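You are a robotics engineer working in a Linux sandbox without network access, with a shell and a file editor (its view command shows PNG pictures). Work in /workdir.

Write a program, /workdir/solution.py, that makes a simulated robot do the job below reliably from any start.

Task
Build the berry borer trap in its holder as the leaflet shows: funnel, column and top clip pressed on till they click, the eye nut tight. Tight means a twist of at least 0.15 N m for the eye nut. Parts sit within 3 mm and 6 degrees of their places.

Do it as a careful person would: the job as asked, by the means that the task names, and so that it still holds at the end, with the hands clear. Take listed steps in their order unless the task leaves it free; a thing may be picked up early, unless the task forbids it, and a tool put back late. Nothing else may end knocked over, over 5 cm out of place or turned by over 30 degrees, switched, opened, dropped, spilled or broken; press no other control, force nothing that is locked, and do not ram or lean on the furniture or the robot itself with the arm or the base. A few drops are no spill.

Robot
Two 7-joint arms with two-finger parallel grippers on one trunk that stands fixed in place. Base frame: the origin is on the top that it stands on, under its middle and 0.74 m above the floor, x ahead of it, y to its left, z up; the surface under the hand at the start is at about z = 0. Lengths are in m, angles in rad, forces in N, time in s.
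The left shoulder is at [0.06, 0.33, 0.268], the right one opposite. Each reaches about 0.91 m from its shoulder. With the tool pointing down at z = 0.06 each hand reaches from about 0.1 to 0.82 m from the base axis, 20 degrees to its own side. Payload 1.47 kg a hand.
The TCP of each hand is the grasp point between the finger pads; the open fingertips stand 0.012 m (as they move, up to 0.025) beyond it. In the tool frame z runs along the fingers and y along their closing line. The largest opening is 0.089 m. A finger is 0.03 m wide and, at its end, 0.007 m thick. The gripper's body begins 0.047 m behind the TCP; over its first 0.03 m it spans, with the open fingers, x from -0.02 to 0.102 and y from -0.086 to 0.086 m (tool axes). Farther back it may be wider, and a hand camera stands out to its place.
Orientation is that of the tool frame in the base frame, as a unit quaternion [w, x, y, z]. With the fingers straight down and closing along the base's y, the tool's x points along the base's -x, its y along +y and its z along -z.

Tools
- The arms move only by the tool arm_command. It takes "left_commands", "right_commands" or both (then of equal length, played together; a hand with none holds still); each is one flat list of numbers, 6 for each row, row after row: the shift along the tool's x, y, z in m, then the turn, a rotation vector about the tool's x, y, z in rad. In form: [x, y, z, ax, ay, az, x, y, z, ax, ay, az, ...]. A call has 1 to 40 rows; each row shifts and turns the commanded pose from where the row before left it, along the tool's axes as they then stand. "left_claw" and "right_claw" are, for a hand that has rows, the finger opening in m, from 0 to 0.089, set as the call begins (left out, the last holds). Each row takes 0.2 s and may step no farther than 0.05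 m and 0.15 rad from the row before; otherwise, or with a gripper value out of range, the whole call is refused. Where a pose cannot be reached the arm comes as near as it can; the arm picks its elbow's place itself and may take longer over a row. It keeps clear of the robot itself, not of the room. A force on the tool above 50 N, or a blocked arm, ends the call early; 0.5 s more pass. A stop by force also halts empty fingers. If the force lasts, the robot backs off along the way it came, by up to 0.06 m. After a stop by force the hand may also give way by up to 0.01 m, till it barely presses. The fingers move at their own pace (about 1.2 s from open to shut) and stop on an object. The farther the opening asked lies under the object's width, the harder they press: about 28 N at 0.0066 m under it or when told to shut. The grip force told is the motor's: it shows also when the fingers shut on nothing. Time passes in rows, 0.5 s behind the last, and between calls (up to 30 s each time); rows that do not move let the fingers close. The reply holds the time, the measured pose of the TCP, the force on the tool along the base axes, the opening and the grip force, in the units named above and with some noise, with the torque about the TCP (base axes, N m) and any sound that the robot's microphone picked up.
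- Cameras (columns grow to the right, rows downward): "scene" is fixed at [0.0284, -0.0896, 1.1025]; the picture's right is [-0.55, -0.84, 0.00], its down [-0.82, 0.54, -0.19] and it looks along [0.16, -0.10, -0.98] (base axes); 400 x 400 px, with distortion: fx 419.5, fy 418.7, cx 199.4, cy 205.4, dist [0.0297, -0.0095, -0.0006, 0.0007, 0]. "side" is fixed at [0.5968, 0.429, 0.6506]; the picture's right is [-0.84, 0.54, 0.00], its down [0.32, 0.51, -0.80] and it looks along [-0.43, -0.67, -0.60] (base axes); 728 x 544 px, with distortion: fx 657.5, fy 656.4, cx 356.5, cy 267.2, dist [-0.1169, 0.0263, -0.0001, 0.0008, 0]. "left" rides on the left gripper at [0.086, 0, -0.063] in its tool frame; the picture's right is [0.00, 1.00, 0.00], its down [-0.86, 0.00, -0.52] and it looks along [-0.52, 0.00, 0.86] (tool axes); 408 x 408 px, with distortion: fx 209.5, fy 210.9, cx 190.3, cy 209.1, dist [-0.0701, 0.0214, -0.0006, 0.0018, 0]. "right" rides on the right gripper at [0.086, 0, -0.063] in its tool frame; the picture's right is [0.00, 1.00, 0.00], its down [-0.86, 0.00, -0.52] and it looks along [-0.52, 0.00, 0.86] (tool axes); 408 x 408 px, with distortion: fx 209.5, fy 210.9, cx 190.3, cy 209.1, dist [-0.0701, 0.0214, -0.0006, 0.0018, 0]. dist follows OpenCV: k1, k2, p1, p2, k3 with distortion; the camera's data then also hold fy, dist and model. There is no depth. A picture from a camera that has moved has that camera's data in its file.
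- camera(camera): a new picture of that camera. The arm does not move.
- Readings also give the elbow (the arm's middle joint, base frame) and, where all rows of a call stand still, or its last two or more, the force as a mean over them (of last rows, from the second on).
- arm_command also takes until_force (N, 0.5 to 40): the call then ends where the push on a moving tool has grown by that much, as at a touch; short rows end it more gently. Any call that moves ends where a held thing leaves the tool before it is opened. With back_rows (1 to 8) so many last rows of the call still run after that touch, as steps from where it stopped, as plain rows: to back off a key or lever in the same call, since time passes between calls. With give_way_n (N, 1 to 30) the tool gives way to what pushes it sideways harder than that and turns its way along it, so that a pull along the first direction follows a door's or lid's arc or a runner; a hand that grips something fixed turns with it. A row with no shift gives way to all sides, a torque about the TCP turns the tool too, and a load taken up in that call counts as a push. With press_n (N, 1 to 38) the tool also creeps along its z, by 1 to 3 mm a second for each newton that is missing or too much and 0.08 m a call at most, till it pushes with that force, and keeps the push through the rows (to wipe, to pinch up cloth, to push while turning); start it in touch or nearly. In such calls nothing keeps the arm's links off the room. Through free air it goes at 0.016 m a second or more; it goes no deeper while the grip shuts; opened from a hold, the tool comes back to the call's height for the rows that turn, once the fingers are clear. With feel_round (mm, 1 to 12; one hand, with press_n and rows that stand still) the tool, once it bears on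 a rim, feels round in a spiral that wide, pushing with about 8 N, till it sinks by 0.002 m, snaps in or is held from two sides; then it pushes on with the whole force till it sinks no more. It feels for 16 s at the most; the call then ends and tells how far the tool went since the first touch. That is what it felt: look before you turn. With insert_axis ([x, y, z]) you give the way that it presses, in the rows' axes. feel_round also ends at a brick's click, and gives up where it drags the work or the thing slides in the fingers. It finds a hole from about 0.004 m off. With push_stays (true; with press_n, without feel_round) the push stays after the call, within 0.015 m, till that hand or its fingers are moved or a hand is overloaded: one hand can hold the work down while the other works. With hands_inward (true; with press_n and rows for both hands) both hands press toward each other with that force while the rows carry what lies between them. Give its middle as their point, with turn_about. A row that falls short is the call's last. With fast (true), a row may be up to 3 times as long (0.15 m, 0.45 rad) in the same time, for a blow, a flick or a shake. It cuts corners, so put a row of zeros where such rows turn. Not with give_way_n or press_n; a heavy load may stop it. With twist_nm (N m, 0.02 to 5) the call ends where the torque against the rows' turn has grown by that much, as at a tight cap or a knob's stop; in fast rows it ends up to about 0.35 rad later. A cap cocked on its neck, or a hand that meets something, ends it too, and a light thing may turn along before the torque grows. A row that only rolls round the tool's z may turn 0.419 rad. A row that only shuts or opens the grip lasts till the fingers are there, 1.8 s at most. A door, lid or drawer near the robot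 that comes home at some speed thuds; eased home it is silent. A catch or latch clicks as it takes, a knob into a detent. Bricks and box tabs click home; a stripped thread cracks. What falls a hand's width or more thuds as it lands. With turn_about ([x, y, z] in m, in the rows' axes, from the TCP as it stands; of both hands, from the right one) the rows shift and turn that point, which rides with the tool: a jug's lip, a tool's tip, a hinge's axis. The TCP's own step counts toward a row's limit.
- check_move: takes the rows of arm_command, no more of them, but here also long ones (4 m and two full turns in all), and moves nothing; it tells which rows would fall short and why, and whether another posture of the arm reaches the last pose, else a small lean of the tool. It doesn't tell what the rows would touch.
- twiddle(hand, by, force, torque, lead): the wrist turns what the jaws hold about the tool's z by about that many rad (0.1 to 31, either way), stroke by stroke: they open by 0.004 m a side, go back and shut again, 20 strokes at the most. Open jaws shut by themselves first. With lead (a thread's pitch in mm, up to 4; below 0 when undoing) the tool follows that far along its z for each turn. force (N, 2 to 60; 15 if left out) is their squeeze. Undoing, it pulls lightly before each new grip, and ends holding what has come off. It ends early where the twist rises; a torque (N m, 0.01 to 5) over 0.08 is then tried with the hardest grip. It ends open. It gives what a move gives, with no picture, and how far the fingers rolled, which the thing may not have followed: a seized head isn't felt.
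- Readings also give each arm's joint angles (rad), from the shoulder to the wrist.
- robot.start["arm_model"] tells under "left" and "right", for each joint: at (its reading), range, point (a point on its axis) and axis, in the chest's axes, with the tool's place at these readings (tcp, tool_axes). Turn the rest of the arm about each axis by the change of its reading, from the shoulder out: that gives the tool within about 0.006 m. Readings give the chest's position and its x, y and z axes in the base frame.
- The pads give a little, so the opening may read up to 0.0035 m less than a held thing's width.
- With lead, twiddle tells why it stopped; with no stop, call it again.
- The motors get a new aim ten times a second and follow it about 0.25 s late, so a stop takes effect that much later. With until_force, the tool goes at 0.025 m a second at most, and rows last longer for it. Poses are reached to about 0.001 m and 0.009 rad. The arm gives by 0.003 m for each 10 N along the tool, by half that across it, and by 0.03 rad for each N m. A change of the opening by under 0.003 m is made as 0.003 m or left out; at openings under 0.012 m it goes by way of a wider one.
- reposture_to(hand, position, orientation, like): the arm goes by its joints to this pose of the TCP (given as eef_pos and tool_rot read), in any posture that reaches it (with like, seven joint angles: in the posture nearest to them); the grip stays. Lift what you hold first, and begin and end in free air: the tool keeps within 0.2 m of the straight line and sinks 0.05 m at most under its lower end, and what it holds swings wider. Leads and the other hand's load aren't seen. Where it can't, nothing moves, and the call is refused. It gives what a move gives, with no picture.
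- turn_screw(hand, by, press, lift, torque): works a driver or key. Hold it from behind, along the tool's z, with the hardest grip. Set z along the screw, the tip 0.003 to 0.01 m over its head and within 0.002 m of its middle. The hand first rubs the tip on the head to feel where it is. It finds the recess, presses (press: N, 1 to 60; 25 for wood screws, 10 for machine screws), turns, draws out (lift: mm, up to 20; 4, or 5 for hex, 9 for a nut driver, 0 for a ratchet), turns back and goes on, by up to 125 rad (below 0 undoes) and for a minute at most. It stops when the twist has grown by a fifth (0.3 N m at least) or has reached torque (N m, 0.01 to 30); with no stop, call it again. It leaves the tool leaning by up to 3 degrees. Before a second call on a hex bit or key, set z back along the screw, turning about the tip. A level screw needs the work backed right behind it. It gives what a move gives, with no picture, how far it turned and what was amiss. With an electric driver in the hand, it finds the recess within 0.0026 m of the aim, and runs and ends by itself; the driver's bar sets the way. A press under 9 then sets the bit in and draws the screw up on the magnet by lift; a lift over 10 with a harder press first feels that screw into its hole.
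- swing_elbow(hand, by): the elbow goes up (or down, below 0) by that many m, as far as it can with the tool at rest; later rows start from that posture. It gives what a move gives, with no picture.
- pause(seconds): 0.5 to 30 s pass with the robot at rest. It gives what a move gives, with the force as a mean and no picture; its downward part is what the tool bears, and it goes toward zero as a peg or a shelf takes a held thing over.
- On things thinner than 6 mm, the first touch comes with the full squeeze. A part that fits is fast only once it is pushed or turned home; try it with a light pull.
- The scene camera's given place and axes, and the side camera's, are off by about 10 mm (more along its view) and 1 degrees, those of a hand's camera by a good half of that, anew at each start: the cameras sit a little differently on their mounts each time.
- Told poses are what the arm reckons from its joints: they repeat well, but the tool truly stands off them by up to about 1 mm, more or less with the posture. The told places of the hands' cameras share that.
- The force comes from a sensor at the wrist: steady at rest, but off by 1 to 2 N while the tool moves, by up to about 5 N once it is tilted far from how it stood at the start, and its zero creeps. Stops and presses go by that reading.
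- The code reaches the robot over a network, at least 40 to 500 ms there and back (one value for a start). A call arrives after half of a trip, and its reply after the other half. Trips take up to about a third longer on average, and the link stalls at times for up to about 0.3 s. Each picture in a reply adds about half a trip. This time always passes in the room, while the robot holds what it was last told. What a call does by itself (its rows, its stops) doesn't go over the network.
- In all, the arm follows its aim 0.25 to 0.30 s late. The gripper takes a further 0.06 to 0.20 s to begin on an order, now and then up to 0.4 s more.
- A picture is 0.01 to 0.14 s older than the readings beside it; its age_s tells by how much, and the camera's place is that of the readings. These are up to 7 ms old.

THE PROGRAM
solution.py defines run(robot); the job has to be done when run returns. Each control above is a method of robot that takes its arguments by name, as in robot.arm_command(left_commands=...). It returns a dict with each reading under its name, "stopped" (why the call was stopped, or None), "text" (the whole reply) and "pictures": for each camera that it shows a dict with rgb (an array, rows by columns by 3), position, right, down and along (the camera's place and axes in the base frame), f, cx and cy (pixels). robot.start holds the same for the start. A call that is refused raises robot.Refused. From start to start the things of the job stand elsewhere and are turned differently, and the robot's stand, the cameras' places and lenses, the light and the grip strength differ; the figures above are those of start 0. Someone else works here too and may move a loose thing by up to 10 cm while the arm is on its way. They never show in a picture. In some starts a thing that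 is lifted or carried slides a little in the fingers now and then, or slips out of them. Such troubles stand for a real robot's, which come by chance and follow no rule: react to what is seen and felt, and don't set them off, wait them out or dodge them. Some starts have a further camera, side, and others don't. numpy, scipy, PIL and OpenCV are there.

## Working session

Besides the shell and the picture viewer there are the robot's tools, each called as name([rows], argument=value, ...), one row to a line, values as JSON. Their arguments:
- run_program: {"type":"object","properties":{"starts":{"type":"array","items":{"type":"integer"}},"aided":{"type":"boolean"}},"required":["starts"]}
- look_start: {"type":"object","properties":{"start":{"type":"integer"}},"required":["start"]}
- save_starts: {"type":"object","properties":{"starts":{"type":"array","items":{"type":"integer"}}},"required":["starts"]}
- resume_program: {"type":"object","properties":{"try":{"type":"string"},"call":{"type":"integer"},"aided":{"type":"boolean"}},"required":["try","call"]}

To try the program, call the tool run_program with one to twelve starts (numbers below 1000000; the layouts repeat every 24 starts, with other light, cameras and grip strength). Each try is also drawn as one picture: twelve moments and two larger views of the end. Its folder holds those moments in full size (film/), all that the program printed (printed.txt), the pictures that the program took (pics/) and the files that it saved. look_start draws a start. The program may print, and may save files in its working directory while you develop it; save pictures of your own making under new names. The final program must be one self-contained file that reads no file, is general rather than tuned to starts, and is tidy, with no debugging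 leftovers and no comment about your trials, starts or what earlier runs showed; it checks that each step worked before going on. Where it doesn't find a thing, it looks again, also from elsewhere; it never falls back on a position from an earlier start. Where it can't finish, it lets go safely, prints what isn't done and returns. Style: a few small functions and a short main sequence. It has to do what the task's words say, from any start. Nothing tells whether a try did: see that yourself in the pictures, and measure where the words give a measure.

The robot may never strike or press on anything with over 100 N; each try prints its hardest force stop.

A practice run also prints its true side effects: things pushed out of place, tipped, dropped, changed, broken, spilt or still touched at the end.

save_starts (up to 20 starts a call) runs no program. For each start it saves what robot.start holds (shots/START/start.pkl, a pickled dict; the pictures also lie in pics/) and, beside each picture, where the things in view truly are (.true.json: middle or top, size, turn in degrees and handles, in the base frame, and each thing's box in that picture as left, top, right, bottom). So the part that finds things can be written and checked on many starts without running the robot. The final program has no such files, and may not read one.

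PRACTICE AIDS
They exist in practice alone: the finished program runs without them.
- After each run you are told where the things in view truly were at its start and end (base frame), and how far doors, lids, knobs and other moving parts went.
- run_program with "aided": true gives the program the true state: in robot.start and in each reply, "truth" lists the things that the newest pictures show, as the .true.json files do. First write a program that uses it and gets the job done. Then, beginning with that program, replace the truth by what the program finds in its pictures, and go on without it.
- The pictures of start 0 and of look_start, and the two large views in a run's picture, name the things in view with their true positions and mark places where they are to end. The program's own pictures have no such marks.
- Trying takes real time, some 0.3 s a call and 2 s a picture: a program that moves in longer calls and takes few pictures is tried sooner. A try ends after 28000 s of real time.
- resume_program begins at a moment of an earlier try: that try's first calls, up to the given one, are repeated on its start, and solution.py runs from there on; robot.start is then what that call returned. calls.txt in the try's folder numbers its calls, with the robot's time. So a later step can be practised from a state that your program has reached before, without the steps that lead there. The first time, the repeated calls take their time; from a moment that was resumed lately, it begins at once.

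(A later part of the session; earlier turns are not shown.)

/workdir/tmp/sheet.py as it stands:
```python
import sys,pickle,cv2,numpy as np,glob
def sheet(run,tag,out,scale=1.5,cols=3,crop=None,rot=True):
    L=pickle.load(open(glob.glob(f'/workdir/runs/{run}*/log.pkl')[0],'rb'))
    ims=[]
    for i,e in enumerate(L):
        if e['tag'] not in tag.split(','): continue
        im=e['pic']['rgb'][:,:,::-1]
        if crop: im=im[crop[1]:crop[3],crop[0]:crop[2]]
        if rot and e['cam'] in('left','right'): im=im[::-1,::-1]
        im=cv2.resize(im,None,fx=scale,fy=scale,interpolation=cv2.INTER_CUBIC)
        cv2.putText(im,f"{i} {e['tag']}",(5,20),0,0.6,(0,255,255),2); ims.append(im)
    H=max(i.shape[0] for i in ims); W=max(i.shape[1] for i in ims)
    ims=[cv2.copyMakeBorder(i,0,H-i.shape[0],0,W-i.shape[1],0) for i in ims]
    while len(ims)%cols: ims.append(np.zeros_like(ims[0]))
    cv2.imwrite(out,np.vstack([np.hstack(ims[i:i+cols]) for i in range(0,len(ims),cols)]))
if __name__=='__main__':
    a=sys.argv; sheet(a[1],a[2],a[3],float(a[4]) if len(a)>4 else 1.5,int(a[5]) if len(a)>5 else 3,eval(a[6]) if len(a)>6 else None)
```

View /workdir/tmp/a.png

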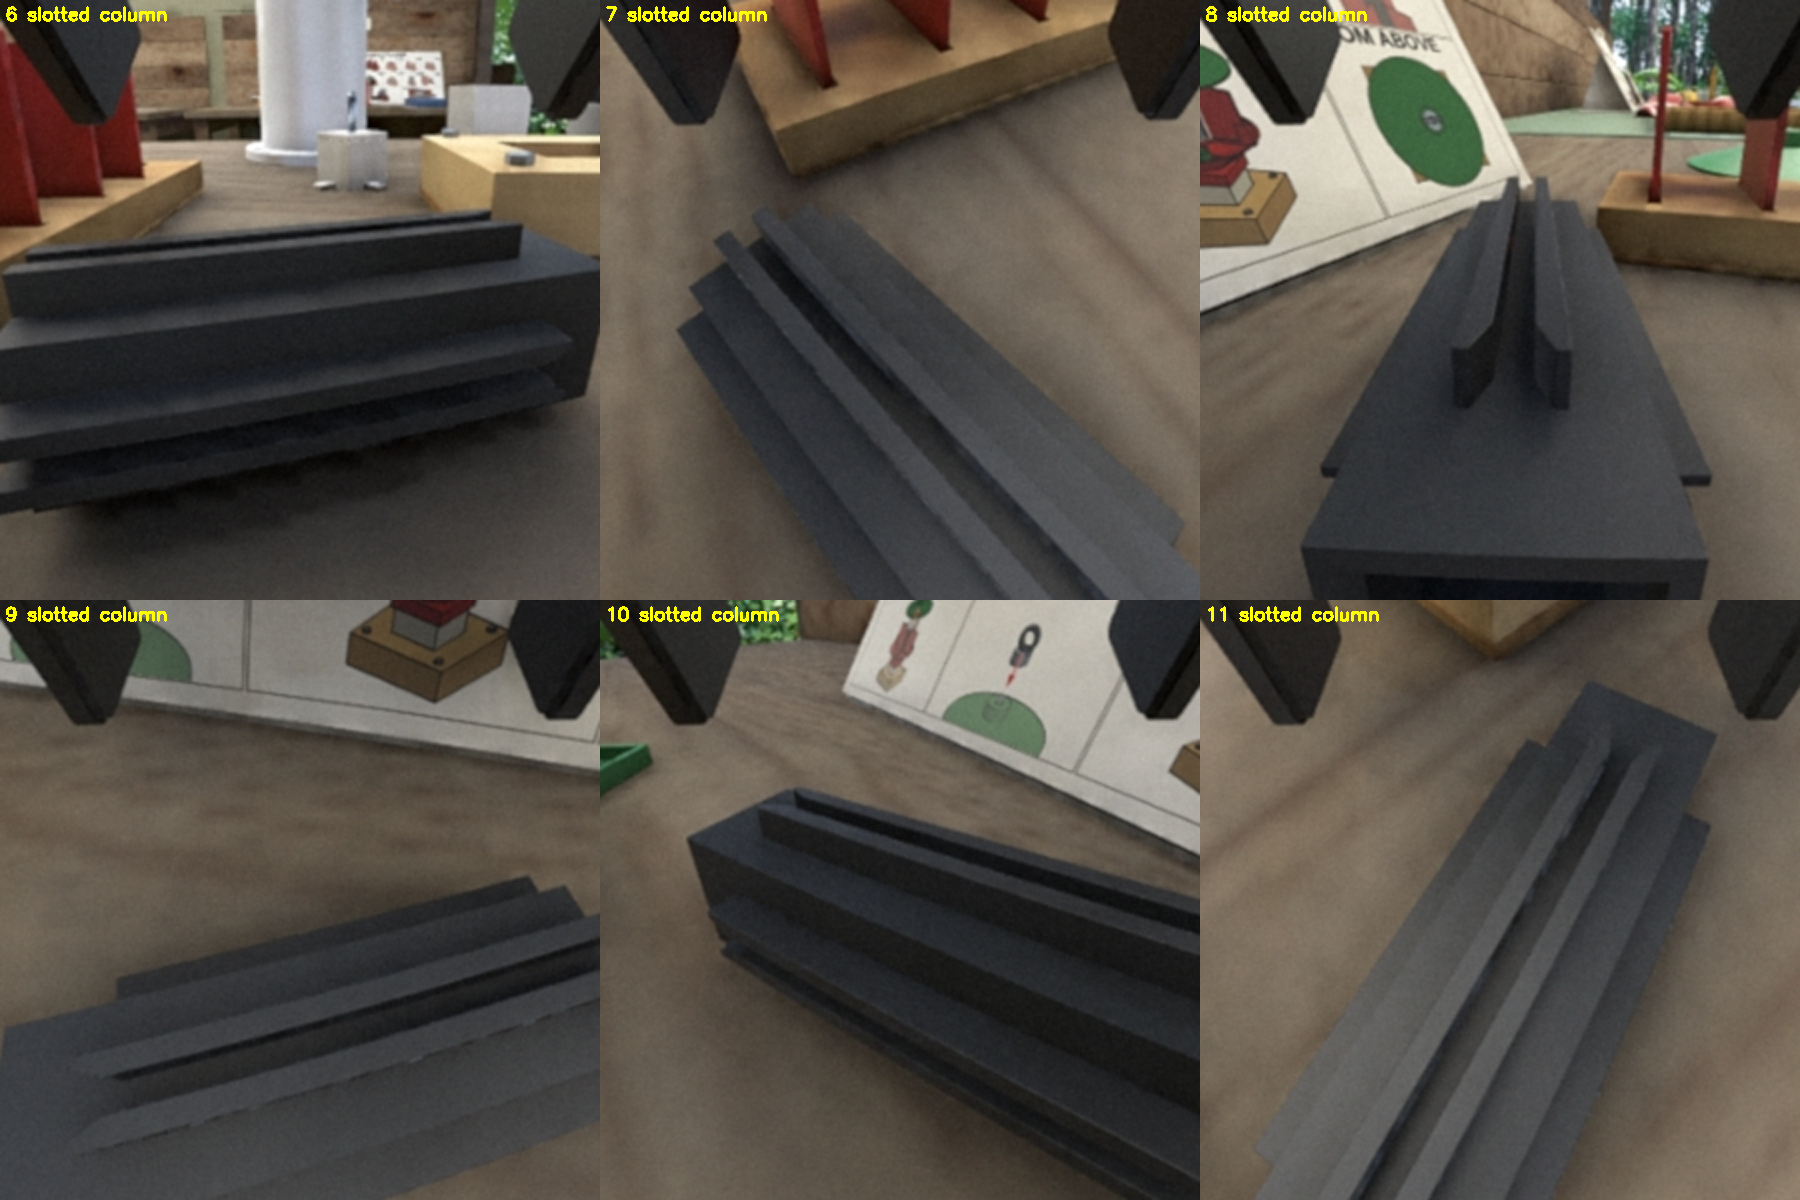

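View /workdir/tmp/b.png

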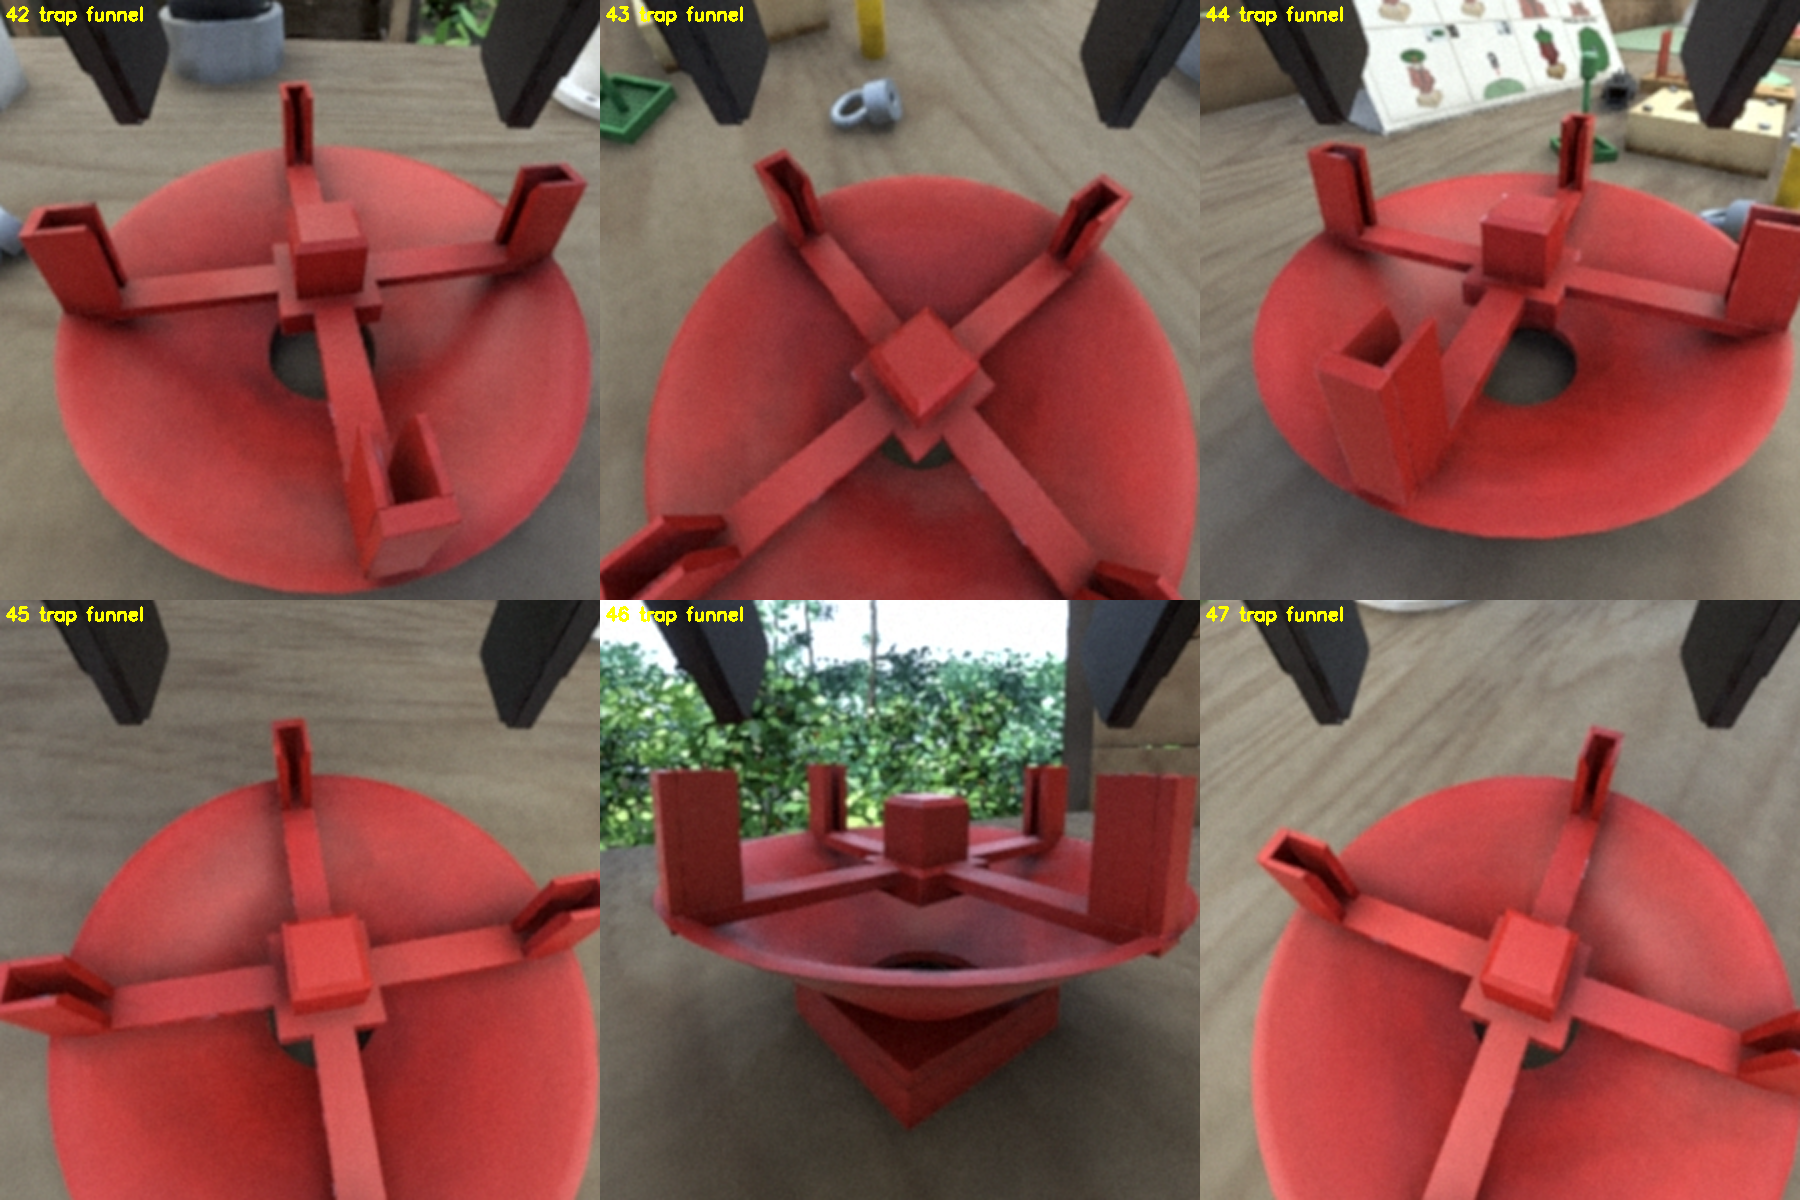

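```bash
cd /workdir; uniq -c runs/007_start0/printed.txt | cut -c1-150 | tr '\n' ';' | sed 's/refused it found no way there; nothing moved/NOWAY/g; s/  */ /g'; python3 tmp/sheet.py 007 'top clip,eye nut,lure vial,catch jar' tmp/a.png 1.3 4 '(30,0,378,348)'; python3 tmp/sheet.py 007 'holder,lift strainer' tmp/b.png 1.3 4 '(30,0,378,348)'; python3 tmp/sheet.py 007 'rack,rain roof' tmp/c.png 1.3 4 '(30,0,378,348)'
```

```text
 2 0; 1 [[ 1. 0. 0.0025 -0.0344]; 1 [ 0. -1. 0. 0. ]; 1 [ 0.0025 0. -1. 0.0225]; 1 [ 0. 0. 0. 1. ]]; 1 holder 0 0; 1 holder 1 11; 1 holder 2 6; 1 holder 3 1; 1 holder 4 36; 1 holder 5 0; 1 slotted column 0 9; 1 slotted column 1 2; 1 slotted column 2 15; 1 REP None [-1.0617 -0.463 1.002 2.3763 0.4731 0.9989 -3.492 ] [ 0.288 -0.244 -0.251 2.393 -0.084 0.913 -3.053]; 1 slotted column 3 2; 1 REP None [-1.0587 -0.4617 1.0014 2.3767 0.4693 0.9955 -3.4869] [-2.039 0.457 2.147 2.375 -0.473 0.998 -2.745]; 1 slotted column 4 24; 1 slotted column 5 3; 1 lift strainer 0 0; 1 lift strainer 1 2; 1 lift strainer 2 0; 1 lift strainer 3 0; 1 lift strainer 4 0; 1 lift strainer 5 0; 1 rack 0 1; 1 rack 1 0; 1 rack 2 36; 1 rack 3 0; 1 rack 4 0; 1 rack 5 8; 1 rain roof 0 0; 1 rain roof 1 0; 1 rain roof 2 4; 1 rain roof 3 0; 1 rain roof 4 0; 1 rain roof 5 0; 5 NOWAY; 1 top clip 0 2; 1 top clip 1 None; 1 top clip 2 None; 1 top clip 3 None; 1 top clip 4 None; 1 top clip 5 None; 1 eye nut 0 17; 1 eye nut 1 47; 1 REP None [ 2.1587 0.0254 -0.6862 2.6242 1.0864 -0.588 -3.6869] [ 2.997 0.464 -1.813 2.768 -0.016 -0.353 -2.559]; 1 eye nut 2 14; 1 REP None [ 2.1806 0.0254 -0.71 2.6221 1.089 -0.5839 -3.6889] [ 3.002 0.45 -1.815 2.768 0. -0.354 -2.578]; 1 eye nut 3 26; 1 eye nut 4 None; 1 eye nut 5 None; 1 lure vial 0 None; 1 lure vial 1 None; 1 lure vial 2 5; 1 lure vial 3 20; 2 NOWAY;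 1 lure vial 4 10; 1 NOWAY; 1 lure vial 5 2; 1 NOWAY; 1 catch jar 0 0; 9 NOWAY; 1 catch jar 1 26; 10 NOWAY; 1 catch jar 2 None; 12 NOWAY; 1 catch jar 3 None; 4 NOWAY; 1 catch jar 4 None; 23 NOWAY; 1 catch jar 5 27; 92 NOWAY; 1 trap funnel 0 27; 1 trap funnel 1 2; 1 trap funnel 2 18; 1 trap funnel 3 2; 1 trap funnel 4 0; 1 trap funnel 5 2;
```

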